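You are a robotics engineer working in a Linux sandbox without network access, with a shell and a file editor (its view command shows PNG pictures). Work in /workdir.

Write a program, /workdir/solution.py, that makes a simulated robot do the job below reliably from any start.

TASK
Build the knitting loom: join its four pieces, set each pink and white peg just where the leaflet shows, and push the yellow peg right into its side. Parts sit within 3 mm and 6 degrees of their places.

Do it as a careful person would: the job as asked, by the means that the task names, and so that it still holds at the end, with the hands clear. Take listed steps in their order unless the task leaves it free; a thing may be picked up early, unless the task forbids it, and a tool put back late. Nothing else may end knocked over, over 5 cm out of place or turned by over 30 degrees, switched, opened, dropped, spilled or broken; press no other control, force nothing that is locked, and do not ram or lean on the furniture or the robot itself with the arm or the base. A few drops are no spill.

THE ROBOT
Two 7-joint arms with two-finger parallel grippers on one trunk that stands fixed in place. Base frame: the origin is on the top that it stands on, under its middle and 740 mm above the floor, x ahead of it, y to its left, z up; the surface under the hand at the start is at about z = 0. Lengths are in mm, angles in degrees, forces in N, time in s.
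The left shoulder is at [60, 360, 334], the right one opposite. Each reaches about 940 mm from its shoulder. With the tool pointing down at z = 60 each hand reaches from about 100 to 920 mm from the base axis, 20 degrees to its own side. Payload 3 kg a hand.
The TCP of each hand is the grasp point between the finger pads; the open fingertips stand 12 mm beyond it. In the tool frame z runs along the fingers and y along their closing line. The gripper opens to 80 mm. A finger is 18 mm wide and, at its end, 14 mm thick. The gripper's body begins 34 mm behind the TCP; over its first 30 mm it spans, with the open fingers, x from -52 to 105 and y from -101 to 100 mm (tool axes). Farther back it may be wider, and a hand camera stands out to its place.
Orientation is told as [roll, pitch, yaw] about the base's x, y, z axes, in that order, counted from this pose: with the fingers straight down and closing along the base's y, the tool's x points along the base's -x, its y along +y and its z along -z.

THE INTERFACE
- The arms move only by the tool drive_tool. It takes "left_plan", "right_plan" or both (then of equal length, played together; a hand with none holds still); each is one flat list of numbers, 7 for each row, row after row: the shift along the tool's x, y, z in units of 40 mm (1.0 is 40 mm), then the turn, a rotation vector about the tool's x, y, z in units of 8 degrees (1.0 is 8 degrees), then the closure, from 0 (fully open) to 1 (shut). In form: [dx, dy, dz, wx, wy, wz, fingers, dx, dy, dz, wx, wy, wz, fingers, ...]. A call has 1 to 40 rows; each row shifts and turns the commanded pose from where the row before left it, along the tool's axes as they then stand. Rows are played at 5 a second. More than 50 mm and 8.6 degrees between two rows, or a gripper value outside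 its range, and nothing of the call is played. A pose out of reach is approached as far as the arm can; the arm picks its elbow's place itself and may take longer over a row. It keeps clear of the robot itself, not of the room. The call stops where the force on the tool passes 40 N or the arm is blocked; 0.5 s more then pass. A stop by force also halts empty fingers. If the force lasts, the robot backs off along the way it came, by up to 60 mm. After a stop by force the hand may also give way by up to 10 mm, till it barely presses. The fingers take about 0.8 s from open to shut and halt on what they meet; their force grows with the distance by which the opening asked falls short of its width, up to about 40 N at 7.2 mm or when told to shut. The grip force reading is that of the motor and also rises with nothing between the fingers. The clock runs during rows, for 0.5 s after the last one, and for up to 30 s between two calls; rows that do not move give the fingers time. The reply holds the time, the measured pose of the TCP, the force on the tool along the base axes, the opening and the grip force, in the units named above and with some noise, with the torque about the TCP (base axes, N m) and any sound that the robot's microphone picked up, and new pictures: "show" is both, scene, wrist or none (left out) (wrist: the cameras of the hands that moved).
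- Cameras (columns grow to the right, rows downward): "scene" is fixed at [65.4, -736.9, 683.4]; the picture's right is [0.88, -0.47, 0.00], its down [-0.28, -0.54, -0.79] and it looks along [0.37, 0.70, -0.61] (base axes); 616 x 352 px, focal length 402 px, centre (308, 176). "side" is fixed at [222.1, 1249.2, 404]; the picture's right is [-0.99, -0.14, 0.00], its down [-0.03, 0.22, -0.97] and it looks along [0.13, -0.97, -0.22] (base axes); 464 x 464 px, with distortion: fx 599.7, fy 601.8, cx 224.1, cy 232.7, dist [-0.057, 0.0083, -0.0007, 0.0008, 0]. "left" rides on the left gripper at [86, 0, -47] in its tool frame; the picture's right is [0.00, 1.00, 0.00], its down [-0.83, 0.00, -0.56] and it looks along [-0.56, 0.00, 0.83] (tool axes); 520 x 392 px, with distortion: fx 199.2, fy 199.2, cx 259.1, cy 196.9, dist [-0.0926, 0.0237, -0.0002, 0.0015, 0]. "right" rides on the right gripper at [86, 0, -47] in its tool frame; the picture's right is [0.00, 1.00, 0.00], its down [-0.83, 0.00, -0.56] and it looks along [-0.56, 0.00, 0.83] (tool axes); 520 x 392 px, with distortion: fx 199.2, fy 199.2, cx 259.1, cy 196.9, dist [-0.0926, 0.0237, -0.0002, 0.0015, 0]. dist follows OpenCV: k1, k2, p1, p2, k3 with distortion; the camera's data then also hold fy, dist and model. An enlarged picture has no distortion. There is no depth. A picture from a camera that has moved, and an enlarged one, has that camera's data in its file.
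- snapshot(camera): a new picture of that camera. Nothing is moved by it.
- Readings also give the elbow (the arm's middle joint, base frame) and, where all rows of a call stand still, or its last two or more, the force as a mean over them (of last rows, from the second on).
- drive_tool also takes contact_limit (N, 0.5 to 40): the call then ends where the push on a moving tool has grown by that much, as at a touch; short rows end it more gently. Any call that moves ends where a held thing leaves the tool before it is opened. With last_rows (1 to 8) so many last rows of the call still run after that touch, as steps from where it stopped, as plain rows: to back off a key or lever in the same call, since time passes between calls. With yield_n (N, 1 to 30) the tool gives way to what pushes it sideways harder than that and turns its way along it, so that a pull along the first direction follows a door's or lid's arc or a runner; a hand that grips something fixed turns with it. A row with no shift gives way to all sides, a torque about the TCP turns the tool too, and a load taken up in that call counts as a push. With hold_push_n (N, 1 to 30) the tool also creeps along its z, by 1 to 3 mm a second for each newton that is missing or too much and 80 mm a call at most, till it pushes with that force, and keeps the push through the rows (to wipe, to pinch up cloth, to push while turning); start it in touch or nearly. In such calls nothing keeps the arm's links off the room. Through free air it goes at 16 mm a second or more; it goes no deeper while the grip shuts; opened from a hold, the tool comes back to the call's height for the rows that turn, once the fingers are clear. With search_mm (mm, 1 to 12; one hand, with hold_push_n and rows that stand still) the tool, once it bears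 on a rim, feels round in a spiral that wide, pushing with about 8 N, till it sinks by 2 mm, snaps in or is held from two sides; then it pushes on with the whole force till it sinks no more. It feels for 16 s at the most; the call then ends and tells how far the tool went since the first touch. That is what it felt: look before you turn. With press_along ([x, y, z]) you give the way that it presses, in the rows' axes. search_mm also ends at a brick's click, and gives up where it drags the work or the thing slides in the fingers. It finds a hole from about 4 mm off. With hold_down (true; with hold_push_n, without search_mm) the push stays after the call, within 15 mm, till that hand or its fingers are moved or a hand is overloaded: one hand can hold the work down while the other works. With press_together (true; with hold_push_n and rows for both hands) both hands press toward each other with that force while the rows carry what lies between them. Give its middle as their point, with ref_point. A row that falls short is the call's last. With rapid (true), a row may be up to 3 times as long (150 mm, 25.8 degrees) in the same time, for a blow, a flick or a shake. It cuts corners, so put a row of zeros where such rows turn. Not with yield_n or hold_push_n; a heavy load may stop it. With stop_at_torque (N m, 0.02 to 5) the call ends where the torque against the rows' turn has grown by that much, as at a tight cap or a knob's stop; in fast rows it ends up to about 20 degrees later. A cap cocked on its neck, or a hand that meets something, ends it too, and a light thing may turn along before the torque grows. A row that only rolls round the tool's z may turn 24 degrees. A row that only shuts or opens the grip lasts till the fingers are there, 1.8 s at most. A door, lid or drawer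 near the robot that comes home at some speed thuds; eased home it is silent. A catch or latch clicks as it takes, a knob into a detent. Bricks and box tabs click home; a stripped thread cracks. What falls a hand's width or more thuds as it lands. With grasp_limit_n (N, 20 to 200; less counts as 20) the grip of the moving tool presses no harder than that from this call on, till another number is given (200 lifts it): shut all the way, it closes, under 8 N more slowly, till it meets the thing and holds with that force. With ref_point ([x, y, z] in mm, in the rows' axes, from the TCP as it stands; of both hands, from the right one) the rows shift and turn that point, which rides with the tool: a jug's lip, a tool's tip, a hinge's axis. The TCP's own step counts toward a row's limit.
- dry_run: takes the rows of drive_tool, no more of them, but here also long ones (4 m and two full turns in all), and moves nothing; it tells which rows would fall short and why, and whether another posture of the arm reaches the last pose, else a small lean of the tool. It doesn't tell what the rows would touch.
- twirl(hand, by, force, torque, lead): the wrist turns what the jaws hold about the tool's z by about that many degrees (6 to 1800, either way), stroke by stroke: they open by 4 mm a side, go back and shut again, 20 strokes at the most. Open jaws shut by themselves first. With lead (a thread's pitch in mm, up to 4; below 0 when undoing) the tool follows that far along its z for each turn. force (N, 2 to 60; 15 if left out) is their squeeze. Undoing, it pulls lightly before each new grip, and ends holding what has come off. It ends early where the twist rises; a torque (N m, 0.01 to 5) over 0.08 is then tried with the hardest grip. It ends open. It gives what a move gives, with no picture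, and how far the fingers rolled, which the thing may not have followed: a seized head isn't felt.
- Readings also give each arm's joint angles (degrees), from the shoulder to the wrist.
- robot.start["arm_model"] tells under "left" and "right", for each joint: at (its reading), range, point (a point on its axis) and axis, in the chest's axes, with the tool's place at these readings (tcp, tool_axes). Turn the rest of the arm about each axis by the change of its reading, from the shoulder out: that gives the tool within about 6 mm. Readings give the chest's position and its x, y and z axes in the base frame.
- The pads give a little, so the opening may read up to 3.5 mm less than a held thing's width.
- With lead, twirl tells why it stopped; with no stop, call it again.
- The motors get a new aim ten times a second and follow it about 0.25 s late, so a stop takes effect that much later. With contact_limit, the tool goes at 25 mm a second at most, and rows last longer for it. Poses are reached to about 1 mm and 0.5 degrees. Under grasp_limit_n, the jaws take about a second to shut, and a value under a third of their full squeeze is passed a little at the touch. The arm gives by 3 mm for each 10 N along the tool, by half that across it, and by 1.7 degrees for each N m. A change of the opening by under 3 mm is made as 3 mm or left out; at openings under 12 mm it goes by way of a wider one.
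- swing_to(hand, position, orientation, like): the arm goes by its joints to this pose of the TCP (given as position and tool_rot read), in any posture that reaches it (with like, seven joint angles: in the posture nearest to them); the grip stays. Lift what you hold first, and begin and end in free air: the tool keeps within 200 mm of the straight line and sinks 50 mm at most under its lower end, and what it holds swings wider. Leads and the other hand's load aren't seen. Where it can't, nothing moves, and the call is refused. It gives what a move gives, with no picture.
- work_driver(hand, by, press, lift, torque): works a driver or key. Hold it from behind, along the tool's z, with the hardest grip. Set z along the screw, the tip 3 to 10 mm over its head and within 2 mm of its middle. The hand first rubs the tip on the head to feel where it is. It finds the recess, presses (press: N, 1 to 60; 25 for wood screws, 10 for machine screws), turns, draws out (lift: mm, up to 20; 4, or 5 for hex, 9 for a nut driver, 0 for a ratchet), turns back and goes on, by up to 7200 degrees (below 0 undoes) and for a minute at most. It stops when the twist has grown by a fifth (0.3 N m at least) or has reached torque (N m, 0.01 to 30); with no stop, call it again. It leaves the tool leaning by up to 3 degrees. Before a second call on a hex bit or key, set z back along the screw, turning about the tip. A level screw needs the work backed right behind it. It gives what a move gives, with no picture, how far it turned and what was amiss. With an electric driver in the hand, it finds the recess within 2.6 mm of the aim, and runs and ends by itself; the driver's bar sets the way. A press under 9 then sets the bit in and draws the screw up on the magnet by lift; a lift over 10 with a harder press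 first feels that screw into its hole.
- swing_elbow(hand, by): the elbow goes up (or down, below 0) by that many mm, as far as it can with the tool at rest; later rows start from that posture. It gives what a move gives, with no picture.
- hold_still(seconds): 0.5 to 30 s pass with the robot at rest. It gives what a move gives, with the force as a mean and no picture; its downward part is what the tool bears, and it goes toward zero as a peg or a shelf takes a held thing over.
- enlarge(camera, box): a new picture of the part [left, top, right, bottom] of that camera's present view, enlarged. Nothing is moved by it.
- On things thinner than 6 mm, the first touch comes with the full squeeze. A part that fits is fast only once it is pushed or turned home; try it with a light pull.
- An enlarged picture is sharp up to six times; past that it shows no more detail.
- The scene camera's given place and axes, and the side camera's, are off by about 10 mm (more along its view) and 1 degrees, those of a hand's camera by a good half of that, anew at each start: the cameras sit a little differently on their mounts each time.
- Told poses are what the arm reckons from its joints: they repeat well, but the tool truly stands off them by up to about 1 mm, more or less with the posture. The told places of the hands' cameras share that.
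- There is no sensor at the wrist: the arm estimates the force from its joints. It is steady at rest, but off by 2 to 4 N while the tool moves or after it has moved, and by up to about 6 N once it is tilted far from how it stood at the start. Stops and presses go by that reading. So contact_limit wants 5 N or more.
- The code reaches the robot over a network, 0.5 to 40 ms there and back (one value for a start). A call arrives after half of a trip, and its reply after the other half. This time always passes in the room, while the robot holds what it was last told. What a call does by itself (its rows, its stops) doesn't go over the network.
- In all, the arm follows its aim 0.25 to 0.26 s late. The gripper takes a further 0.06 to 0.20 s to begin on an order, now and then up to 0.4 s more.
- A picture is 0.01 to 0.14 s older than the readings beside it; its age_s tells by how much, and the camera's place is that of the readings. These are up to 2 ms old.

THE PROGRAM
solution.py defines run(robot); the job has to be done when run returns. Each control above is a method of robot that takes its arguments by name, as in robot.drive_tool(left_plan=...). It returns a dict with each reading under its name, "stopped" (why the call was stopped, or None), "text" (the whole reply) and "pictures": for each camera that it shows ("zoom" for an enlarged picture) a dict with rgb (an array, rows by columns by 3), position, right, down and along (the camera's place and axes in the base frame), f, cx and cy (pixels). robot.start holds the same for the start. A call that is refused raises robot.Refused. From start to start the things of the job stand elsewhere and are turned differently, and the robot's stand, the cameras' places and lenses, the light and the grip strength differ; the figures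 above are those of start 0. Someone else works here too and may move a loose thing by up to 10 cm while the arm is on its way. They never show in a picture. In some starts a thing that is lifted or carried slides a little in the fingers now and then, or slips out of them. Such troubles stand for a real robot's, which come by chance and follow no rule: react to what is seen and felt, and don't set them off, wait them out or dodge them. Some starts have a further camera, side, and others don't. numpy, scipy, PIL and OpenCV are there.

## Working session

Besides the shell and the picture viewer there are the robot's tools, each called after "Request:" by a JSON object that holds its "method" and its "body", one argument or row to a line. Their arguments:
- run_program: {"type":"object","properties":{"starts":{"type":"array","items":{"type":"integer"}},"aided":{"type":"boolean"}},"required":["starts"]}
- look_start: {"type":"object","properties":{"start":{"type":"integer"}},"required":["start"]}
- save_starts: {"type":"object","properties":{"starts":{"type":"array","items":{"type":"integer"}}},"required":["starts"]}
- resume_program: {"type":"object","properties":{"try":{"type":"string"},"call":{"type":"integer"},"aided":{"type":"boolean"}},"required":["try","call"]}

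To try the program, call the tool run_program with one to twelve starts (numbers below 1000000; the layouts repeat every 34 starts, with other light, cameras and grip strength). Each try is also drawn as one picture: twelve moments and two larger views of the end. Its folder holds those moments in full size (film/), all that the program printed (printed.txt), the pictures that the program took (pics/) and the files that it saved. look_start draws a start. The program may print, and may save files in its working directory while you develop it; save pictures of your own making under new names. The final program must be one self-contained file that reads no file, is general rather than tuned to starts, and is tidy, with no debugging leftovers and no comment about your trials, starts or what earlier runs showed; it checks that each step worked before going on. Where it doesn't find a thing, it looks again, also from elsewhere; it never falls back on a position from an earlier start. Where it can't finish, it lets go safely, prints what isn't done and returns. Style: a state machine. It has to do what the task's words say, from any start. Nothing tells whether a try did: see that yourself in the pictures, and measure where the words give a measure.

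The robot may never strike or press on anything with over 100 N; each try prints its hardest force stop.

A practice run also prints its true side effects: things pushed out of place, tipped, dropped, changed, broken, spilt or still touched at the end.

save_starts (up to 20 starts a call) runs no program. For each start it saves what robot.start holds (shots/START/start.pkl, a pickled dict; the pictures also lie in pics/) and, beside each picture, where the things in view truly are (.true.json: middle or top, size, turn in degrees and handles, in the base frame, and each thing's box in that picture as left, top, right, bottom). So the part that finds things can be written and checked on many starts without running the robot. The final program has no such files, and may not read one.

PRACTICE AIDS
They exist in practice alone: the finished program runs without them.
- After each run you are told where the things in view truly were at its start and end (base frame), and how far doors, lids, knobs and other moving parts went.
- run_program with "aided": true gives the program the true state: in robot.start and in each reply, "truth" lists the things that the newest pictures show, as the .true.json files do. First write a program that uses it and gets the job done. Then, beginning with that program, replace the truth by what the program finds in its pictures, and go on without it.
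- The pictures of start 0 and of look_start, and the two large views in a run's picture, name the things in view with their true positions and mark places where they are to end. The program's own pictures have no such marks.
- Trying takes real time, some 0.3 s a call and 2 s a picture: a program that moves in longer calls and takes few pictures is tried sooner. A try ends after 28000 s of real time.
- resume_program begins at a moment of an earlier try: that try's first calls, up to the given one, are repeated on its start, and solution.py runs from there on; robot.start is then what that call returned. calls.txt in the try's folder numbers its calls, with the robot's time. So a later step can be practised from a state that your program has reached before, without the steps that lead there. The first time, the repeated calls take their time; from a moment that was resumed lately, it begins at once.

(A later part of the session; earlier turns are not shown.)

```bash
cd /workdir && sed -n 325,350p src/70_job.py && cat src/55_loom.py && cat src/50_world.py
```

```text
            height = self.measure()[2, 3]
        if height < berth.depth - BITE / 2:
            return State.SEAT
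        arm.move(shifted(arm.pose, (berth.depth + 9 - height) * berth.pose[:3, 2]), arm.drift @ over, step=5)
        self.misses += 1
        if self.misses == len(SEARCH):
            raise Trouble(f"the {task.thing.name} did not go in")
        return State.AIM

    def seat(self):
        """Pushes the thing home; a bend is first turned about its joint, so that its open end will take the bar."""
        task = self.task
        for _ in range(4):
            error = self.measure()
            if task.berth.seat not in BENDS or abs(yaw_of(error)) < 0.2:
                break
            joint = task.thing.pose @ frame(*task.berth.mouths[0])
            self.nudge(joint @ frame(yaw=-yaw_of(error)) @ inv(joint) @ task.thing.pose)
        for tolerance in (1.5, 1.5, SEATED):
            self.push(error[2, 3] + (2.5 if task.berth.seat == YELLOW else 1.2))
            error = self.measure()
            if error[2, 3] < tolerance:
                return State.RELEASE
        raise Trouble(f"the {task.thing.name} did not go home")

    def release(self):
# ---------------------------------------------------------------- the loom

# The loom's frame is in its middle, on the table, with the purple bar at -y and its side hole facing -y.
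# As on the leaflet, the pegs alternate all the way round, with a white one in the middle of the purple bar.
PIECES = {"purple bar": frame(y=-50), "right bend": frame(57.5), "left bend": frame(-57.5, yaw=180),
          "teal bar": frame(y=50)}
BENDS = {"right bend": -1, "left bend": 1}
HOLES = ([("purple bar", k) for k in range(3)] + [("right bend", k) for k in range(4)]
         + [("teal bar", k) for k in (2, 1, 0)] + [("left bend", k) for k in range(4)])
PEG_SEATS = {f"{('pink', 'white')[number % 2]} peg {number // 2 + 1}": hole for number, hole in enumerate(HOLES)}
YELLOW = "yellow peg"
KINDS = {"purple bar": (BAR, "purple"), "right bend": (BEND, "teal"), "left bend": (BEND, "teal"),
         "teal bar": (BAR, "teal"), **{seat: (PEG, seat.split()[0]) for seat in [*PEG_SEATS, YELLOW]}}
STEPS = [["purple bar"], list(BENDS), ["teal bar"], *([seat for seat in PEG_SEATS if seat.startswith(colour)]
                                                      for colour in ("pink", "white")), [YELLOW]]
SEATED = 2.5
NEARLY_SEATED = 9.0


def open_socket(bend, seat):
    """The middle of the socket of a seated bend that takes the teal bar."""
    return carry(bend.pose, [5, -50 * BENDS[seat], 0])


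@dataclass
class Berth:
    """A place for a thing.  The thing goes in along its own -z, by `depth`, at the mouths given in its frame."""
    seat: str
    hosts: list
    offset: np.ndarray
    depth: float = 0.0
    mouths: tuple = ((0, 0, 0),)

    @property
    def pose(self):
        if len(self.hosts) == 2:
            right, left = map(open_socket, self.hosts, BENDS)
            span = right - left
            slope = math.degrees(math.asin(span[2] / norm(span)))
            return frame(*(right + left) / 2, heading(span), -slope) @ self.offset
        return self.hosts[0].pose @ self.offset if self.hosts else self.offset

    @property
    def outward(self):
        return self.pose[:3, 2] if self.hosts else np.array([0.0, 0.0, 1.0])

    def turned(self, turn):
        return replace(self, offset=self.offset @ turn)


class Loom:
    """The site and the things that sit in their seats so far."""

    def __init__(self, site=None):
        self.site = site
        self.parts = {}

    @property
    def pieces(self):
        return [self.parts[seat] for seat in PIECES if seat in self.parts]

    @property
    def pegs(self):
        return [self.parts[seat] for seat in PEG_SEATS if seat in self.parts]

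    @property
    def footprint(self):
        return np.vstack([piece.balls()[:, :2] for piece in self.pieces])

    def berth(self, seat):
        """The berth of a seat, or None while the pieces that form it are missing."""
        if seat == "purple bar":
            return Berth(seat, [], self.site @ PIECES[seat])
        needs = list(BENDS) if seat == "teal bar" else [PEG_SEATS[seat][0] if seat in PEG_SEATS else "purple bar"]
        if any(piece not in self.parts for piece in needs):
            return None
        hosts = [self.parts[piece] for piece in needs]
        if seat == "teal bar":
            return Berth(seat, hosts, np.eye(4), HEIGHT, ((62, 0, 0), (-62, 0, 0)))
        if seat in BENDS:
            return Berth(seat, hosts, inv(PIECES["purple bar"]) @ PIECES[seat], HEIGHT, ((5, 50 * BENDS[seat], 0),))
        if seat == YELLOW:
            return Berth(seat, hosts, SIDE_HOLE @ frame(z=-PEG_TIP), PEG_TIP)
        return Berth(seat, hosts, hosts[0].shape.peg_seats[PEG_SEATS[seat][1]], PEG_TIP)

    def misfit(self, seat, thing):
        """How far, in mm, a thing is from its seat."""
        berth = self.berth(seat)
        if thing.shape is PEG:
            axis = np.outer([PEG_TIP, 35], [0, 0, 1])
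            misses = carry(inv(berth.pose) @ thing.pose, axis) - axis
            return max(misses[:, 2].max(), np.linalg.norm(misses, axis=1).max() / 1.5)
        return min(np.linalg.norm(thing.bounds - carry(berth.pose @ turn, thing.shape.bounds), axis=1).max()
                   for turn in symmetries(thing))

    def engaged(self, berth, thing):
        """Whether a thing has entered a berth, however far."""
        return bool(berth.hosts) and self.misfit(berth.seat, thing) < NEARLY_SEATED

    def open_seats(self, thing):
        return [seat for seat, kind in KINDS.items() if kind == (thing.shape, thing.colour) and seat not in self.parts]

    def take(self, seat, thing):
        """Records a thing as seated; the teal bar's frame is turned to agree with the loom's."""
        if seat == "teal bar" and thing.pose[:3, 0] @ self.berth(seat).pose[:3, 0] < 0:
            thing.pose = thing.pose @ frame(yaw=180)
        self.parts[seat] = thing

    def settle(self):
        """Lets the site and the seated pegs follow the pieces."""
        if self.parts:
            self.site = levelled(self.parts["purple bar"].pose) @ inv(PIECES["purple bar"])
        for seat in set(self.parts) - set(PIECES):
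            self.parts[seat].pose = self.berth(seat).pose

    def square_up(self):
        """Lays the pieces level; once the ring is closed they can only lie as drawn, about their common middle."""
        for piece in self.pieces:
            piece.pose = levelled(piece.pose)
        if len(self.pieces) == len(PIECES):
            places = np.array([piece.pose[:3, 3] for piece in self.pieces])
            drawn = np.array([offset[:3, 3] for offset in PIECES.values()])
            yaw = heading([(drawn * places).sum(), np.cross(drawn, places)[:, 2].sum()])
            for seat, offset in PIECES.items():
                self.parts[seat].pose = frame(*places.mean(0)[:2], 0, yaw) @ offset
        self.settle()

    @classmethod
    def recognised(cls, things, purple):
        """The loom formed by a purple bar and whatever else sits at or near its seat."""
        loom = cls()
        loom.parts["purple bar"] = purple
        for seat in list(KINDS)[1:]:
            for thing in of_kind(things, *KINDS[seat]) if loom.berth(seat) else []:
                if seat not in loom.parts and loom.misfit(seat, thing) < NEARLY_SEATED:
                    loom.take(seat, thing)
        loom.settle()
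        return loom

    @classmethod
    def finished(cls, site):
        """How the loom would stand at a site."""
        loom = cls(site)
        for seat, kind in KINDS.items():
            loom.parts[seat] = Thing(*kind, loom.berth(seat).pose)
        return loom


def symmetries(thing):
    """The turns that leave a thing looking the same."""
    if thing.shape is PEG and thing.upright:
        return [frame(yaw=yaw) for yaw in range(0, 360, 15)]
    return [frame(), frame(yaw=180)] if (thing.shape, thing.colour) == (BAR, "teal") else [frame()]
# ---------------------------------------------------------------- keeping clear

WRIST_BOX = ((-55, 55), (-55, 55), (-300, -150))
FOREARM_BOX = ((-50, 50), (-55, 130), (-50, 50))
TRUNK_BALLS = np.array([[0, 0, z, 52] for z in (0, 25, 50)] + [[45, y, 95, 30] for y in (-12, 12)]
                       + [[30 - z / 5, 0, z, 45] for z in range(100, 701, 30)], float)
COLUMN_BALLS = np.array([[-85, 0, 0, 108], [60, 0, 334, 98]] + [[0, 0, z, 98] for z in range(0, 361, 30)], float)
FLOOR = np.mgrid[60:640:15, -930:660:15].reshape(2, -1).T.astype(float)


def lowest_points(pose, boxes):
    boxes = np.asarray(boxes, float)
    return carry(pose, boxes.mean(2))[:, 2] - np.ptp(boxes, axis=2) @ np.abs(pose[2, :3]) / 2


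class Room:
    """The obstacles at one moment, and the questions that a plan asks about them."""
    CELL = 4.0
    CORNER = np.array([-200.0, -1200.0])

    def __init__(self, clutter, things, arms):
        self.wall, self.table = clutter.wall, clutter.outline
        self.large = np.vstack([TRUNK_BALLS] + [COLUMN_BALLS + [*arm.base, 0] for arm in arms])
        self.small = np.vstack([clutter.balls] + [thing.balls() for thing in things])
        self.tree = cKDTree(self.small[:, :3])
        self.spaces = {}

    def gap(self, pose, boxes, limit):
        """The least distance, up to the limit, from boxes at this pose to an obstacle."""
        boxes = np.asarray(boxes, float)
        middles, sizes = carry(pose, boxes.mean(2)), np.ptp(boxes, axis=2)
        spans = np.linalg.norm(sizes, axis=1) / 2 + limit + 8
        near = set().union(*self.tree.query_ball_point(middles, spans, return_sorted=False))
        balls = np.vstack([self.large, self.small[list(near)]])
        to_balls = box_distance(carry(inv(pose), balls[:, :3]), boxes) - balls[:, 3:]
        to_wall = self.wall[2] - middles[:, :2] @ self.wall[:2] - sizes @ np.abs(self.wall[:2] @ pose[:2, :3]) / 2
        return min(limit, to_balls.min(), to_wall.min() - 10)

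    def hand_gap(self, pose, width, limit):
        boxes = hand_boxes(width) + [WRIST_BOX]
        lowest = lowest_points(pose, boxes)
        return -1.0 if lowest[:6].min() < 0.5 or lowest[6:].min() < 6 else self.gap(pose, boxes, limit)

    def sight_gap(self, point, eye):
        """How closely the line of sight to a point passes an obstacle."""
        line = point + np.outer(np.arange(20, 90, 6), (eye - point) / norm(eye - point))
        distances, nearest = self.tree.query(line)
        return (distances - self.small[nearest, 3]).min()

    def free_space(self, places, above=-1.0):
        """For places on the table, the distance to its edge or to an obstacle that rises above a height."""
        if above not in self.spaces:
            self.spaces[above] = self._map_space(above)
        space = self.spaces[above]
        cells = np.clip(np.int32(np.round((places - self.CORNER) / self.CELL)), 0, np.array(space.shape[::-1]) - 1)
        return space[cells[..., 1], cells[..., 0]]

    def _map_space(self, above):
        free = np.zeros((550, 275), np.uint8)
        cv2.fillPoly(free, [np.int32((self.table - self.CORNER) / self.CELL)], 1)
        if above > 0:
            free[:, :int((self.wall[2] - self.CORNER[0]) / self.CELL)] = 1
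        balls = np.vstack([self.large, self.small])
        balls = balls[balls[:, 2] + balls[:, 3] > above]
        for column, row, radius in np.unique(np.int32(np.round(np.c_[balls[:, :2] - self.CORNER, balls[:, 3]]
                                                               / self.CELL)), axis=0).tolist():
            cv2.circle(free, (column, row), radius, 0, -1)
        return cv2.distanceTransform(free, cv2.DIST_L2, 5) * self.CELL

    def route(self, arm, start, goal, width, load=None, high=False):
        """Poses that lead up, round the arm's base and down to the goal; None if there is no clear way.

        A load is a shape and its pose in the hand.  Everything passes above the height of a peg.
        """
        def hang(pose):
            lowest = lowest_points(pose, hand_boxes(width)).min()
            return pose[2, 3] - (min(lowest, carry(pose @ load[1], load[0].bounds)[:, 2].min()) if load else lowest)

        def clear(pose):
            return (self.hand_gap(pose, width, 16) >= 16
                    and (load is None or self.gap(pose @ load[1], [load[0].box], 12) >= 12))

        first, last = arm.stance(start), arm.stance(goal)
        least = max(hang(start), hang(goal))
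        for height, radius in itertools.product((least + 85, least + 160, 300)[high:], (None, 420, 340)):
            ends = [np.r_[stance[:2], max(stance[2], height), stance[3:]] for stance in (first, last)]
            corners = ends if radius is None else [ends[0], *(np.r_[s[0], radius, s[2:]] for s in ends), ends[1]]
            way = [arm.pose_at(corners[0])]
            for a, b in zip(corners, corners[1:]):
                span = np.abs(b - a) * [math.radians(max(a[1], b[1])) / 110, 1 / 110, 1 / 110, 1 / 24, 1 / 24, 1 / 24]
                count = math.ceil(max(span.max(), abs(b[0] - a[0] + b[3] - a[3]) / 24, 1e-3))
                way += [arm.pose_at(stance) for stance in np.linspace(a, b, count + 1)[1:]]
            if all(arm.spare_reach(pose) > -3 for pose in way[1:]) and all(clear(pose) for pose in way[1:-1]):
                return [way[0], None, *way[1:], None, goal]
        return None
```

```bash
cd /workdir && cat src/00_head.py src/10_shapes.py && cat dev/stuck.py dev/chaos4.py dev/build.sh
```

```text
"""Builds the knitting loom with two arms.  Lengths are in mm, angles in degrees, forces in N.

The hand cameras map the table and are calibrated on the fingers and the pieces.  A state machine then
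lays the purple bar on a free spot, lowers the two bends and the teal bar onto their dovetails, sets the
pink and the white pegs and pushes the yellow peg in.  Every step is aimed and checked by camera.
"""
import itertools
import math
from collections import Counter
from dataclasses import dataclass, replace
from enum import Enum, auto
from functools import cached_property

import cv2
import numpy as np
from numpy.linalg import inv
from scipy import ndimage
from scipy.optimize import least_squares
from scipy.spatial import cKDTree
from scipy.spatial.transform import Rotation


# ---------------------------------------------------------------- poses (4 x 4 matrices)

def frame(x=0.0, y=0.0, z=0.0, yaw=0.0, pitch=0.0, roll=0.0):
    cy, sy, cp, sp, cr, sr = (f(math.radians(a)) for a in (yaw, pitch, roll) for f in (math.cos, math.sin))
    return np.array([[cy * cp, cy * sp * sr - sy * cr, cy * sp * cr + sy * sr, x],
                     [sy * cp, sy * sp * sr + cy * cr, sy * sp * cr - cy * sr, y],
                     [-sp, cp * sr, cp * cr, z],
                     [0.0, 0.0, 0.0, 1.0]])


FINGERS_DOWN = frame(pitch=180)


def tool_frame(x, y, z, yaw, lean=0.0):
    """A tool pose; a positive lean about the closing line raises the camera's side."""
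    return frame(x, y, z, yaw, lean) @ FINGERS_DOWN


def twist(six):
    """The pose made of a shift and a rotation vector."""
    pose = np.eye(4)
    pose[:3, :3] = cv2.Rodrigues(np.radians(np.asarray(six[3:], float)))[0]
    pose[:3, 3] = six[:3]
    return pose


def untwist(pose):
    return np.r_[pose[:3, 3], Rotation.from_matrix(pose[:3, :3]).as_rotvec(degrees=True)]


def carry(pose, points):
    return np.asarray(points, float) @ pose[:3, :3].T + pose[:3, 3]


def shifted(pose, by):
    moved = pose.copy()
    moved[:3, 3] += by
    return moved


def raised(pose, by):
    return shifted(pose, (0, 0, by))


def heading(vector):
    return math.degrees(math.atan2(vector[1], vector[0]))


def yaw_of(pose):
    return heading(pose[:2, 0])


def wrap(angle):
    return (angle + 180) % 360 - 180


def norm(vector):
    return float(np.linalg.norm(vector))


def apart(a, b):
    """The horizontal distance between two poses."""
    return norm(a[:2, 3] - b[:2, 3])


def levelled(pose, z=0.0):
    return frame(pose[0, 3], pose[1, 3], z, yaw_of(pose))


def cube(middle, half):
    return box_corners([(-half, half)] * 3) + middle


def box_corners(box):
    return np.array(list(itertools.product(*box)), float)


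def box_distance(points, boxes):
    """Signed distances (points by boxes) to boxes given as ((x0, x1), (y0, y1), (z0, z1))."""
    boxes = np.asarray(boxes, float)
    beyond = np.abs(points[:, None] - boxes.mean(2)) - (boxes[:, :, 1] - boxes[:, :, 0]) / 2
    return np.sqrt((np.maximum(beyond, 0) ** 2).sum(2)) + np.minimum(beyond.max(2), 0)


def ramp(value, zero, one):
    return np.clip((value - zero) / (one - zero), 0, 1)
# ---------------------------------------------------------------- the parts

HEIGHT = 22.0
BEVEL = 0.6
FLAT = 3.5
PEG_LENGTH = 52.5
PEG_TIP = 14.0


@dataclass
class Contour:
    """Points on the edges that a camera sees, in the shape's own frame."""
    points: np.ndarray
    tangents: np.ndarray
    outward: np.ndarray
    kinds: np.ndarray

    SKYLINE, CREASE, HOLE = range(3)

    def select(self, keep):
        return Contour(self.points[keep], self.tangents[keep], self.outward[keep], self.kinds[keep])

    def moved(self, pose):
        turn = pose[:3, :3].T
        return Contour(carry(pose, self.points), self.tangents @ turn, self.outward @ turn, self.kinds)

    @staticmethod
    def joined(parts):
        return Contour(*map(np.concatenate, zip(*(vars(part).values() for part in parts))))


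class Prism:
    """A flat part: an anticlockwise outline drawn up from z = 0, with chamfered holes."""
    CELL = 0.25
    REACH = 91

    def __init__(self, outline, holes=(), height=HEIGHT, all_drilled=True):
        self.outline = np.array(outline, float)
        self.holes = np.array(holes if all_drilled else (), float).reshape(-1, 2)
        self.peg_seats = [frame(x, y, height - PEG_TIP) for x, y in holes]
        self.height = height
        self.box = (*zip(self.outline.min(0), self.outline.max(0)), (0, height))
        self.middle = np.mean(self.box, 1)
        self.bounds = np.vstack([np.c_[self.outline, np.full(len(self.outline), z)] for z in (0, height)])
        self.rim, self.along = self._walk_round()
        self.mask = np.zeros((int(2 * self.REACH / self.CELL),) * 2, np.uint8)
        cv2.fillPoly(self.mask, [np.int32(np.round((self.outline + self.REACH) / self.CELL))], 1)
        self.mask = cv2.erode(self.mask, np.ones((3, 3)))
        grid = np.mgrid[-self.REACH:self.REACH:7, -self.REACH:self.REACH:7].reshape(2, -1).T
        plan = np.vstack([grid[self.covers(grid)], self.rim[::2]])
        self.solid = np.vstack([np.insert(grid[self.covers(grid)], 2, z, axis=1) for z in (4, 11, 18)]).astype(float)
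        self.balls = np.vstack([np.c_[plan, np.full(len(plan), height), np.zeros(len(plan))],
                                np.c_[self.rim[::2], np.tile([height / 2, 0], (len(self.rim[::2]), 1))]])

    def _walk_round(self):
        points, tangents = [], []
        for a, b in zip(self.outline, np.roll(self.outline, -1, 0)):
            length = norm(b - a)
            steps = [length / 2] if length < 4 else np.linspace(1.2, length - 1.2, round(length / 2.2))
            points += [a + (b - a) * s / length for s in steps]
            tangents += [(b - a) / length] * len(steps)
        return np.array(points), np.array(tangents)

    def covers(self, points):
        cells = np.clip(np.round((points[..., :2] + self.REACH) / self.CELL).astype(int), 0, len(self.mask) - 1)
        return self.mask[cells[..., 1], cells[..., 0]] > 0

    def hides(self, points, eye):
        """Which points lie behind this part as seen from the eye."""
        sight = eye - points
        low, high = (np.transpose(self.box)[:, None] - points) / (sight + 1e-9)
        enter, leave = np.clip([np.minimum(low, high).max(1), np.maximum(low, high).min(1)], 0, 1)[..., None]
        share = enter + (leave - enter) * [0.03, 0.08, 0.16, 0.3, 0.45, 0.6, 0.8, 1]
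        crossings = points[:, None] + share[..., None] * sight[:, None]
        return (self.covers(crossings) & (share > 0.004) & (leave > enter)).any(1)

    def contour(self, eye):
        parts = [self._rim_contour(eye, self.height, 1), self._rim_contour(eye, 0, -1)]
        if eye[2] > self.height:
            parts += [bore_contour(np.r_[hole, self.height], eye) for hole in self.holes]
        if eye[2] - self.middle[2] < 0.25 * norm(eye - self.middle):
            parts.append(self._corner_contour(eye))
        return Contour.joined(parts)

    def _rim_contour(self, eye, level, up):
        """The edge round the upper or the lower face."""
        points = np.c_[self.rim, np.full(len(self.rim), level)]
        tangents = np.c_[self.along, np.zeros(len(self.rim))]
        outward = np.cross(tangents, [0, 0, 1])
        sight = (eye - points) / np.linalg.norm(eye - points, axis=1, keepdims=True)
        facing = (sight * outward).sum(1)
        wall, face = facing > 0.06, up * (eye[2] - level) > 0
        points[wall, 2] -= up * (BEVEL / 3 if face else BEVEL) * ramp(np.abs(sight[wall, 2]), 0.1, 0.3)
        seen = wall | (facing < 0.005) if face else wall & ~self.hides(points, eye)
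        kinds = np.where(wall & face, Contour.CREASE, Contour.SKYLINE)
        return Contour(points, tangents, outward + [0, 0, up], kinds).select(seen)

    def _corner_contour(self, eye):
        """The edges from face to face at the outline's jutting corners."""
        sides = np.roll(self.outline, -1, 0) - self.outline
        after = np.cross(np.c_[sides, np.zeros(len(sides))], [0, 0, 1]) / np.linalg.norm(sides, axis=1, keepdims=True)
        before = np.roll(after, 1, 0)
        corners, heights = np.nonzero(np.outer(np.cross(before, after)[:, 2] > 0.5, np.ones(8)))
        outward = (before + after)[corners]
        points = np.c_[self.outline[corners], self.height * (heights + 1) / 9] - BEVEL / 3 * outward
        walls = sum(((eye - points) * normals[corners]).sum(1) > 0 for normals in (before, after))
        contour = Contour(points, np.tile([0, 0, 1], (len(points), 1)), outward,
                          np.where(walls == 2, Contour.CREASE, Contour.SKYLINE))
        return contour.select((walls > 0) & ~self.hides(points + BEVEL * outward, eye))


def bore_contour(mouth, eye, count=20):
    """The lower edge of the chamfer of an upright hole, as far as the rim leaves it in sight."""
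    turn = np.arange(count) * 2 * np.pi / count
    radial = np.c_[np.cos(turn), np.sin(turn), np.zeros(count)]
    points = mouth + 4.1 * radial - [0, 0, 1]
    sight = eye - points
    seen = (sight * radial).sum(1) < 1.05 * sight[:, 2]
    return Contour(points, np.cross(radial, [0, 0, 1]), -radial, np.full(count, Contour.HOLE)).select(seen)


class Turned:
    """A round part along z, tip at the origin, made of convex sections given as (z, radius) lists."""

    def __init__(self, sections):
        turn = np.arange(48) * 2 * np.pi / 48
        self.sections = [np.vstack([np.c_[r * np.cos(turn), r * np.sin(turn), np.full(48, z)] for z, r in section])
                         for section in sections]
        self.profile = np.array([ring for section in sections for ring in section], float)
        widest, length = self.profile[:, 1].max(), self.profile[:, 0].max()
        self.box = ((-widest, widest), (-widest, widest), (0, length))
        self.middle = np.mean(self.box, 1)
        self.bounds = np.vstack(self.sections)[::4]
        self.balls = np.array([[0, 0, z, r] for z, r in
                               [(4, 4.5), (9, 4.5), (16, 6.3), (23, 6.3), (30, 6.3), (37, 6.3), (length - 6.5, 7.8)]])

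    def radius(self, z):
        return np.interp(z, self.profile[:, 0] + np.arange(len(self.profile)) * 1e-6, self.profile[:, 1], 0, 0)

    def hides(self, points, eye):
        sight = eye - points
        share = np.clip(-(points[:, :2] * sight[:, :2]).sum(1) / ((sight[:, :2] ** 2).sum(1) + 1e-9), 0, 1)
        length = np.linalg.norm(sight, axis=1, keepdims=True)
        near = points[:, None] + (share[:, None] + np.linspace(-12, 12, 9) / length)[..., None] * sight[:, None]
        radius = self.radius(near[..., 2])
        return ((radius > 0) & (np.hypot(near[..., 0], near[..., 1]) < radius + 0.6)).any(1) & (share > 0)

    def contour(self, eye):
        ahead = (self.middle - eye) / norm(self.middle - eye)
        across = np.cross(ahead, [0.01, 0.007, 1])
        across /= norm(across)
        axes = np.c_[across, np.cross(ahead, across)]

        def flatten(points):
            return np.float32(1000 * ((points - eye) @ axes) / ((points - eye) @ ahead)[:, None])

        hulls = [section[cv2.convexHull(flatten(section), returnPoints=False)[:, 0]] for section in self.sections]
        outlines = [flatten(hull) for hull in hulls]
        points, tangents, outward = [], [], []
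        for index, hull in enumerate(hulls):
            loop = np.vstack([hull, hull[:1]])
            run = np.r_[0, np.cumsum(np.linalg.norm(np.diff(loop, axis=0) @ axes, axis=1))]
            marks = np.arange(0.3, run[-1], 0.8)
            here = np.column_stack([np.interp(marks, run, loop[:, k]) for k in range(3)])
            along = np.diff(loop, axis=0)[np.searchsorted(run, marks, side="right") - 1]
            along /= np.linalg.norm(along, axis=1, keepdims=True)
            out = np.cross(along, ahead)
            out *= np.sign((out * (here - hull.mean(0))).sum(1))[:, None]
            free = np.all([outside(flatten(here), other) > 2 for k, other in enumerate(outlines) if k != index], axis=0)
            points.append(here[free])
            tangents.append(along[free])
            outward.append(out[free])
        points = np.vstack(points)
        return Contour(points, np.vstack(tangents), np.vstack(outward), np.full(len(points), Contour.SKYLINE))


def outside(points, hull):
    """How far points lie outside a convex polygon that runs anticlockwise."""
    normals = (np.roll(hull, -1, 0) - hull)[:, ::-1] * [1, -1]
    normals = normals / (np.linalg.norm(normals, axis=1, keepdims=True) + 1e-9)
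    return (points @ normals.T - (hull * normals).sum(1)).max(1)


def arc(radius, first, last, count, x=0.0):
    return [(x + radius * math.cos(a), radius * math.sin(a)) for a in np.radians(np.linspace(first, last, count))]


def bar_outline():
    end = [(56.9, -15), (56.9, -4.95), (66.9, -7.9), (66.9, 7.9), (56.9, 4.95), (56.9, 15)]
    return end + [(-x, -y) for x, y in end]


def bend_outline():
    def socket(y):
        return [(0.2, y + 5.35), (10.3, y + 8.4), (10.3, y - 8.4), (0.2, y - 5.35)]
    return arc(64.9, -89.82, 89.82, 61) + socket(50) + arc(35.1, 89.67, -89.67, 37) + socket(-50)


def rectangle(length, width):
    return [(length / 2, -width / 2), (length / 2, width / 2), (-length / 2, width / 2), (-length / 2, -width / 2)]


BAR = Prism(bar_outline(), [(-38, 0), (0, 0), (38, 0)])
BEND = Prism(bend_outline(), arc(50, -67.5, 67.5, 4))
RACK = Prism(rectangle(169.6, 79.5), list(itertools.product((-66, -22, 22, 66), (-22, 22))), 24.0, all_drilled=False)
CRADLE = Prism(rectangle(46, 46), height=16.0)
PEG = Turned([[(0, 3.1), (0.9, 4), (PEG_TIP, 4)],
              [(PEG_TIP, 6), (44, 6)],
              [(44, 6), (47, 7.3), (50, 6.9), (PEG_LENGTH, 3.9)]])
SIDE_HOLE = frame(19, -15, 11, yaw=-90, pitch=90)
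UPSIDE_DOWN = frame(z=HEIGHT, roll=180)
ON_SIDE = [frame(z=15, roll=roll) @ frame(z=-HEIGHT / 2) for roll in (90, -90)]
ON_END = [frame(z=66.9, pitch=pitch) @ frame(z=-HEIGHT / 2) for pitch in (90, -90)]
ON_RIM = frame(z=64.9, pitch=90) @ frame(z=-HEIGHT / 2)


@dataclass(eq=False)
class Thing:
    shape: object
    colour: str
    pose: np.ndarray

    @property
    def place(self):
        return carry(self.pose, self.shape.middle)

    @property
    def bounds(self):
        return carry(self.pose, self.shape.bounds)

    @property
    def upright(self):
        return self.pose[2, 2] > 0.9

    @property
    def rise(self):
        """How far the underside of a piece or a rack is off the table at its highest corner."""
        return self.bounds[:len(self.shape.outline), 2].max()

    @property
    def tumbled(self):
        """Whether this is a piece that doesn't lie flat on the table with its holes up."""
        return self.shape in (BAR, BEND) and self.rise > FLAT

    @property
    def name(self):
        return f"{self.colour} {'peg' if self.shape is PEG else 'bend' if self.shape is BEND else 'bar'}"

    def balls(self):
        """Balls (x, y, z, radius) that stand for the thing in checks for clearance."""
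        poses = [self.pose] + [self.pose @ UPSIDE_DOWN] * bool(self.tumbled)
        return np.vstack([np.c_[carry(pose, self.shape.balls[:, :3]), self.shape.balls[:, 3]] for pose in poses])

    def settled(self, play=FLAT):
        """The thing with its pose made exact, if it is a piece or a rack that lies flat to within the play."""
        return self if self.shape is PEG or self.rise > play else replace(self, pose=levelled(self.pose))


def hidden(points, eye, things):
    """Which points lie behind one of the things."""
    behind = np.zeros(len(points), bool)
    for thing in things:
        back = inv(thing.pose)
        behind[~behind] = thing.shape.hides(carry(back, points[~behind]), carry(back, eye))
    return behind


class Group:
    """Things taken as one rigid shape, whose frame is the base's."""

    def __init__(self, things):
        self.things = things
        self.balls = np.vstack([thing.balls() for thing in things])
        self.middle = self.balls[:, :3].mean(0)

    def contour(self, eye):
        parts = []
        for thing in self.things:
            own = thing.shape.contour(carry(inv(thing.pose), eye)).moved(thing.pose)
            parts.append(own.select(~hidden(own.points, eye, [other for other in self.things if other is not thing])))
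        return Contour.joined(parts)
import sys,time
sys.path.insert(0,'/workdir/dev')
from lib import *
for run,call in [a.split(':') for a in sys.argv[1:]]:
    job=before(run,int(call)+1,'choose'); t0=time.time()
    seats=next(s for s in ([x for x in st if x not in job.loom.parts] for st in STEPS) if s)
    opts=list(itertools.islice(job.options(seats),200))
    print(run,call,seats[0],len(opts),round(time.time()-t0),'s', [(t.name,t.place.round()) for t in job.things if t.shape in (BAR,BEND)])
    for t in opts[:4]: print('   ',t.thing.name,t.arm.name,round(t.cost,1),'open',t.grasp.opening,'skew',t.grasp.skew,t.arm.stance(t.pick).round(),'->',t.berth.seat,t.berth.pose[:3,3].round(),t.berth.pose[2,:3].round(1))
# dev only: lets go of pieces over their berths and of pegs beside the loom
import random
CHAOS = {'at': {1: 1, 2: 1, 3: 2, 10: 2}, 'stop': 11}
_carry0, _choose0 = Job.carry, Job.choose
def _chaos(self):
    task, arm = self.task, self.task.arm
    if not hasattr(self, 'rng'): self.rng = random.Random(int(sum(t.place.sum() for t in self.things))); self.dropped = Counter()
    n = len(self.loom.parts)
    if task.berth.seat and self.dropped[n] < CHAOS['at'].get(n, 0):
        self.dropped[n] += 1
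        goal = task.over_berth(self.held)
        if task.thing.shape is PEG:
            p = carry(inv(self.loom.site), task.berth.pose[:3, 3]); o = np.r_[p[0] - np.clip(p[0], -57, 57), p[1], 0]
            goal = shifted(goal, self.loom.site[:3, :3] @ o / norm(o) * self.rng.uniform(24, 34))
            goal = raised(goal, 8) @ frame(pitch=self.rng.choice((-1, 1)) * 25 * (goal[2, 2] < -0.9))
        way = self.way_to(arm, goal, task.thing)
        if task.thing.shape is PEG: arm.move(*way); arm.grip(task.grasp.opening)
        else:
            rows = arm.rows(way[:-1]); k = len(rows) - self.rng.choice((1, 1, 2, 3))
            for row in rows[k:]: row[6] = 1 - 36 / OPEN
            arm.closure = rows[-1][6]; arm.play(rows); arm.grip(task.grasp.opening)
        self.held = None
        say('  CHAOS drop', task.thing.name, arm.pose[:3, 3])
        raise Trouble('chaos')
    return _carry0(self)
def _choose(self):
    say('  tumbled', [(t.name, t.place.round(), t.pose[2, :3].round(2)) for t in self.things if t.shape in (BAR, BEND) and t.tumbled])
    return State.PARK if len(self.loom.parts) >= CHAOS['stop'] else _choose0(self)
Job.carry, Job.choose = _chaos, _choose
MOST_SETBACKS = 5
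#!/bin/bash
cd /workdir; python3 - "$@" <<'P'
import glob,sys
parts=[open(f).read().strip('\n') for f in sorted(glob.glob('src/*.py'))]
open('dev/sol.py','w').write('\n\n\n'.join(parts)+'\n')
open('solution.py','w').write('\n\n\n'.join(parts+[open(f).read().strip('\n') for f in sys.argv[1:]])+'\n')
P
```

```bash
cd /workdir && cat dev/lib.py && timeout 500 python3 dev/stuck.py 070_start203:424 070_start215:546; cat src/40_arms.py
```

```text
import sys, json, glob, os
from PIL import Image
exec(open('/workdir/dev/sol.py').read()); exec(open('/workdir/dev/tail.py').read())
DEV.log = sys.stdout; DEV.state = 'survey'
def pic(path):
    d = json.load(open(path[:-4] + '.json')); d['rgb'] = np.array(Image.open(path).convert('RGB')); return d
def load(name):
    class U(pickle.Unpickler):
        def persistent_load(s, k): return None if k == 'robot' else _G[k]
        def find_class(s, m, n): return globals()[n] if m == '<run_path>' else super().find_class(m, n)
    return U(open(name, 'rb')).load()[0]
_PM = {}
def callpic(run, call):
    """the picture taken at a call of a run"""
    if run not in _PM:
        calls = [int(l.split()[0]) for l in open(f'/workdir/runs/{run}/calls.txt') if 'enlarge' in l]
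        files = sorted(glob.glob(f'/workdir/runs/{run}/pics/*_zoom.png'), key=lambda f: int(os.path.basename(f).split('_')[0]))
        _PM[run] = dict(zip(calls[::-1], files[::-1]))
    return pic(_PM[run][call])
def before(run, call, state):
    fs = sorted(glob.glob(f'/workdir/runs/{run}/st*_{state}.pkl'))
    return load([x for x in fs if int(x.split('/st')[-1][:4]) < call][-1])
def swept(run, k=-1):
    """the job and the views of a sweep"""
    j = load(sorted(glob.glob(f'/workdir/runs/{run}/st*_swept.pkl'))[k])
    return j, [View(callpic(run, c), *rest) for c, *rest in j.dev_views]
070_start203 424 teal bar 0 9 s [('purple bar', array([ 487., -452.,   11.])), ('teal bar', array([ 584., -460.,   29.])), ('teal bend', array([ 543., -365.,   11.])), ('teal bend', array([ 530., -546.,   11.]))]
070_start215 546 teal bar 0 10 s [('purple bar', array([375., 169.,  11.])), ('teal bar', array([457., 220.,  28.])), ('teal bend', array([370., 271.,  11.])), ('teal bend', array([464., 118.,  11.]))]
# ---------------------------------------------------------------- moving the arms

class Trouble(Exception):
    """A step did not go as it should."""


class Rig:
    """The robot's controls, its latest readings and its two arms."""

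    def __init__(self, robot):
        self.robot = robot
        self.readings = dict(robot.start)
        self.arms = [Arm(self, "right", -1), Arm(self, "left", 1)]

    def call(self, control, **arguments):
        try:
            reply = getattr(self.robot, control)(**arguments)
        except self.robot.Refused as refusal:
            raise Trouble(f"{control} was refused: {refusal}") from None
        if control != "dry_run":
            self.readings.update(reply)
        return reply


class Arm:
    """One arm with its hand and camera.

    A stance is a tool pose told from the arm's base: bearing, radius, height, yaw from the bearing, pitch, roll.
    The drift takes a pose as the latest picture has it to the same pose as the arm's readings have it.
    """
    SHOULDER_HEIGHT = 334.0
    PARKING, FAR_PARKING = -45, -100
    TILES = ([30, 0, 270, 181], [250, 0, 490, 181], [30, 160, 270, 341], [250, 160, 490, 341])

    def __init__(self, rig, name, side):
        self.rig = rig
        self.name = name
        self.side = side
        self.base = np.add(rig.readings["arm_model"][name]["point"][0], rig.readings["chest position"]) * [1, 1, 0]
        self.lens = {key: rig.readings["pictures"][name].get(key) for key in ("f", "cx", "cy", "dist")}
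        self.camera = Camera()
        self.closure = 0.0
        self.drift = np.eye(4)
        self.parked = None

    def reading(self, name):
        return np.array(self.rig.readings[f"{self.name}_{name}"], float)

    @property
    def pose(self):
        roll, pitch, yaw = self.reading("tool_rot")
        return frame(*self.reading("position"), yaw, pitch, roll) @ FINGERS_DOWN

    @property
    def width(self):
        return float(self.reading("gripper_width"))

    @property
    def twisted(self):
        """Whether the upper arm has rolled so far round that a long swing may run the first joint into its stop."""
        return abs(self.reading("joint angles")[2]) > 90

    @property
    def other(self):
        return next(arm for arm in self.rig.arms if arm is not self)

    def stance(self, pose):
        offset = pose[:3, 3] - self.base
        turn = (pose @ FINGERS_DOWN)[:3, :3]
        yaw = wrap(yaw_of(turn) - heading(offset) + 45 * self.side) - 45 * self.side
        return np.array([heading(offset), norm(offset[:2]), offset[2], yaw,
                         -math.degrees(math.asin(turn[2, 0])), heading(turn[2, :0:-1])])

    def pose_at(self, stance):
        bearing, radius, z, yaw, pitch, roll = stance
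        place = carry(frame(*self.base, bearing), [radius, 0, z])
        return frame(*place, bearing + yaw, pitch, roll) @ FINGERS_DOWN

    def wrist(self, pose):
        """Where the forearm ends for a tool pose if the elbow is up, with x pointing away from the arm's base."""
        plane = frame(yaw=heading(pose[:3, 3] - self.base))
        outward = carry(plane, [-pose[2, 2], 0, plane[:3, 0] @ pose[:3, 2]])
        return shifted(plane, pose[:3, 3] - 207 * pose[:3, 2] - 88 * outward / norm(outward))

    def spare_reach(self, pose):
        """How far the pose is from the limits of the elbow, in mm, and of the wrist's roll, in degrees."""
        span, yaw = norm(self.wrist(pose)[:3, 3] - self.base - [0, 0, self.SHOULDER_HEIGHT]), self.stance(pose)[3]
        return min(span - 216, 700 - span, 105 - self.side * yaw, 195 + self.side * yaw)

    def balls(self, with_hand):
        """Balls that cover the base and the upper arm, and perhaps the rest of the arm."""
        joints = [self.base, self.base + [0, 0, self.SHOULDER_HEIGHT], self.reading("elbow")]
        if with_hand:
            joints += list(carry(self.pose, [[0, 0, -260], [0, 0, -60]]))
        return np.array([[*(self.base - [85, 0, 0]), 108]]
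                        + [[*point, 85] for a, b in zip(joints, joints[1:]) for point in np.linspace(a, b, 7)])

    def rows(self, poses, step=40.0, turn=8.0):
        """Rows along straight lines from the present pose through the poses; None stands for a row of rest."""
        here, rows = self.pose, []
        for pose in poses:
            six = np.zeros(6) if pose is None else untwist(inv(here) @ pose)
            count = max(1, math.ceil(norm(six[:3]) / step), math.ceil(norm(six[3:]) / turn))
            shift, spin = six[:3] / count, six[3:] / count
            for _ in range(count):
                rows.append([*(shift / 40), *(spin / 8), self.closure])
                shift = shift @ twist([0, 0, 0, *spin])[:3, :3]
            here = here if pose is None else pose
        return rows

    def play(self, rows, **options):
        """Plays rows; tells why they were stopped, or None."""
        self.parked = None
        for first in range(0, len(rows), 40):
            plan = {f"{self.name}_plan": [float(value) for row in rows[first:first + 40] for value in row]}
            stopped = self.rig.call("drive_tool", **plan, **options)["stopped"]
            if stopped:
                return stopped
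        return None

    def try_move(self, *poses, step=40.0, turn=8.0, **options):
        return self.play(self.rows(poses, step, turn), **options)

    def move(self, *poses, **options):
        """Moves through the poses and makes sure that the hand arrives."""
        stopped = self.try_move(*poses, **options)
        miss = untwist(inv(self.pose) @ next(pose for pose in poses[::-1] if pose is not None))
        if stopped or norm(miss[:3]) > 8 or norm(miss[3:]) > 4:
            raise Trouble(f"the {self.name} hand did not arrive: {stopped or 'out of reach'}")

    def can_follow(self, poses):
        """Whether the robot says that the hand can go through these poses from where it is."""
        poses = [pose for pose in poses if pose is not None]
        rows = self.rows([poses[k] for k in np.unique(np.linspace(0, len(poses) - 1, 40).round().astype(int))],
                         math.inf, math.inf)
        if np.linalg.norm(np.array(rows)[:, 3:6], axis=1).sum() * 8 > 715:
            return False
        reply = self.rig.call("dry_run", **{f"{self.name}_plan": [float(value) for row in rows for value in row]})
        return not any("fall short" in key for key in reply)

    def grip(self, width):
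        """Sends the fingers to an opening; a jolt halts them, and they are then sent on."""
        self.closure = 1 - width / OPEN
        if self.try_move(None):
            self.try_move(None)

    def feel_round(self, direction):
        """Presses in a direction and feels round in a small spiral until the held thing sinks in."""
        self.try_move(None, hold_push_n=9, search_mm=3, press_along=(direction @ self.pose[:3, :3]).tolist())

    def perch(self, bearing):
        """Swings the camera high over the table, into a relaxed posture; the bearing counts toward the middle."""
        yaw = -self.side * bearing
        tool = self.pose_at([yaw, 320, 470, 0, 25, 0]) @ frame(*-MOUNT[:3, 3])
        stopped = self.rig.call("swing_to", hand=self.name, position=tool[:3, 3].tolist(), orientation=[0, 25, yaw],
                                like=[bearing, 0, 0, 110, 0, 100, 0])["stopped"]
        if stopped:
            raise Trouble(f"the {self.name} arm was stopped: {stopped}")
        self.parked = bearing if bearing in (self.PARKING, self.FAR_PARKING) else None

    def picture(self, box):
        reply = self.rig.call("enlarge", camera=self.name, box=[float(edge) for edge in box])
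        view = View(reply["pictures"]["zoom"], self.camera, self.pose, self.width,
                    np.vstack([self.balls(False), self.other.balls(True)]))
        self.drift = self.pose @ inv(view.tool)
        return view

    def tiles(self):
        return [self.picture(box) for box in self.TILES]

    def look(self, points):
        """An enlarged picture that shows these points as far as the camera does."""
        seen = carry(inv(self.pose @ self.camera.mount @ self.camera.error), points)
        rays = np.clip(seen[:, :2] / np.maximum(seen[:, 2:], 10), -1.5, 1.5)
        squares = (rays ** 2).sum(1, keepdims=True)
        k1, k2 = (0, 0) if self.lens["dist"] is None else self.lens["dist"][:2]
        pixels = [self.lens["cx"], self.lens["cy"]] + self.lens["f"] * rays * (1 + k1 * squares + k2 * squares ** 2)
        size = np.array([520.0, 392.0])
        low, high = np.clip(pixels.min(0) - 6, 0, size), np.clip(pixels.max(0) + 6, 0, size)
        half = size / 2 * np.clip(((high - low) / size).max(), 1 / 6, 0.95)
        middle = np.clip((low + high) / 2, half, size - half)
        return self.picture(np.r_[middle - half, middle + half])
```

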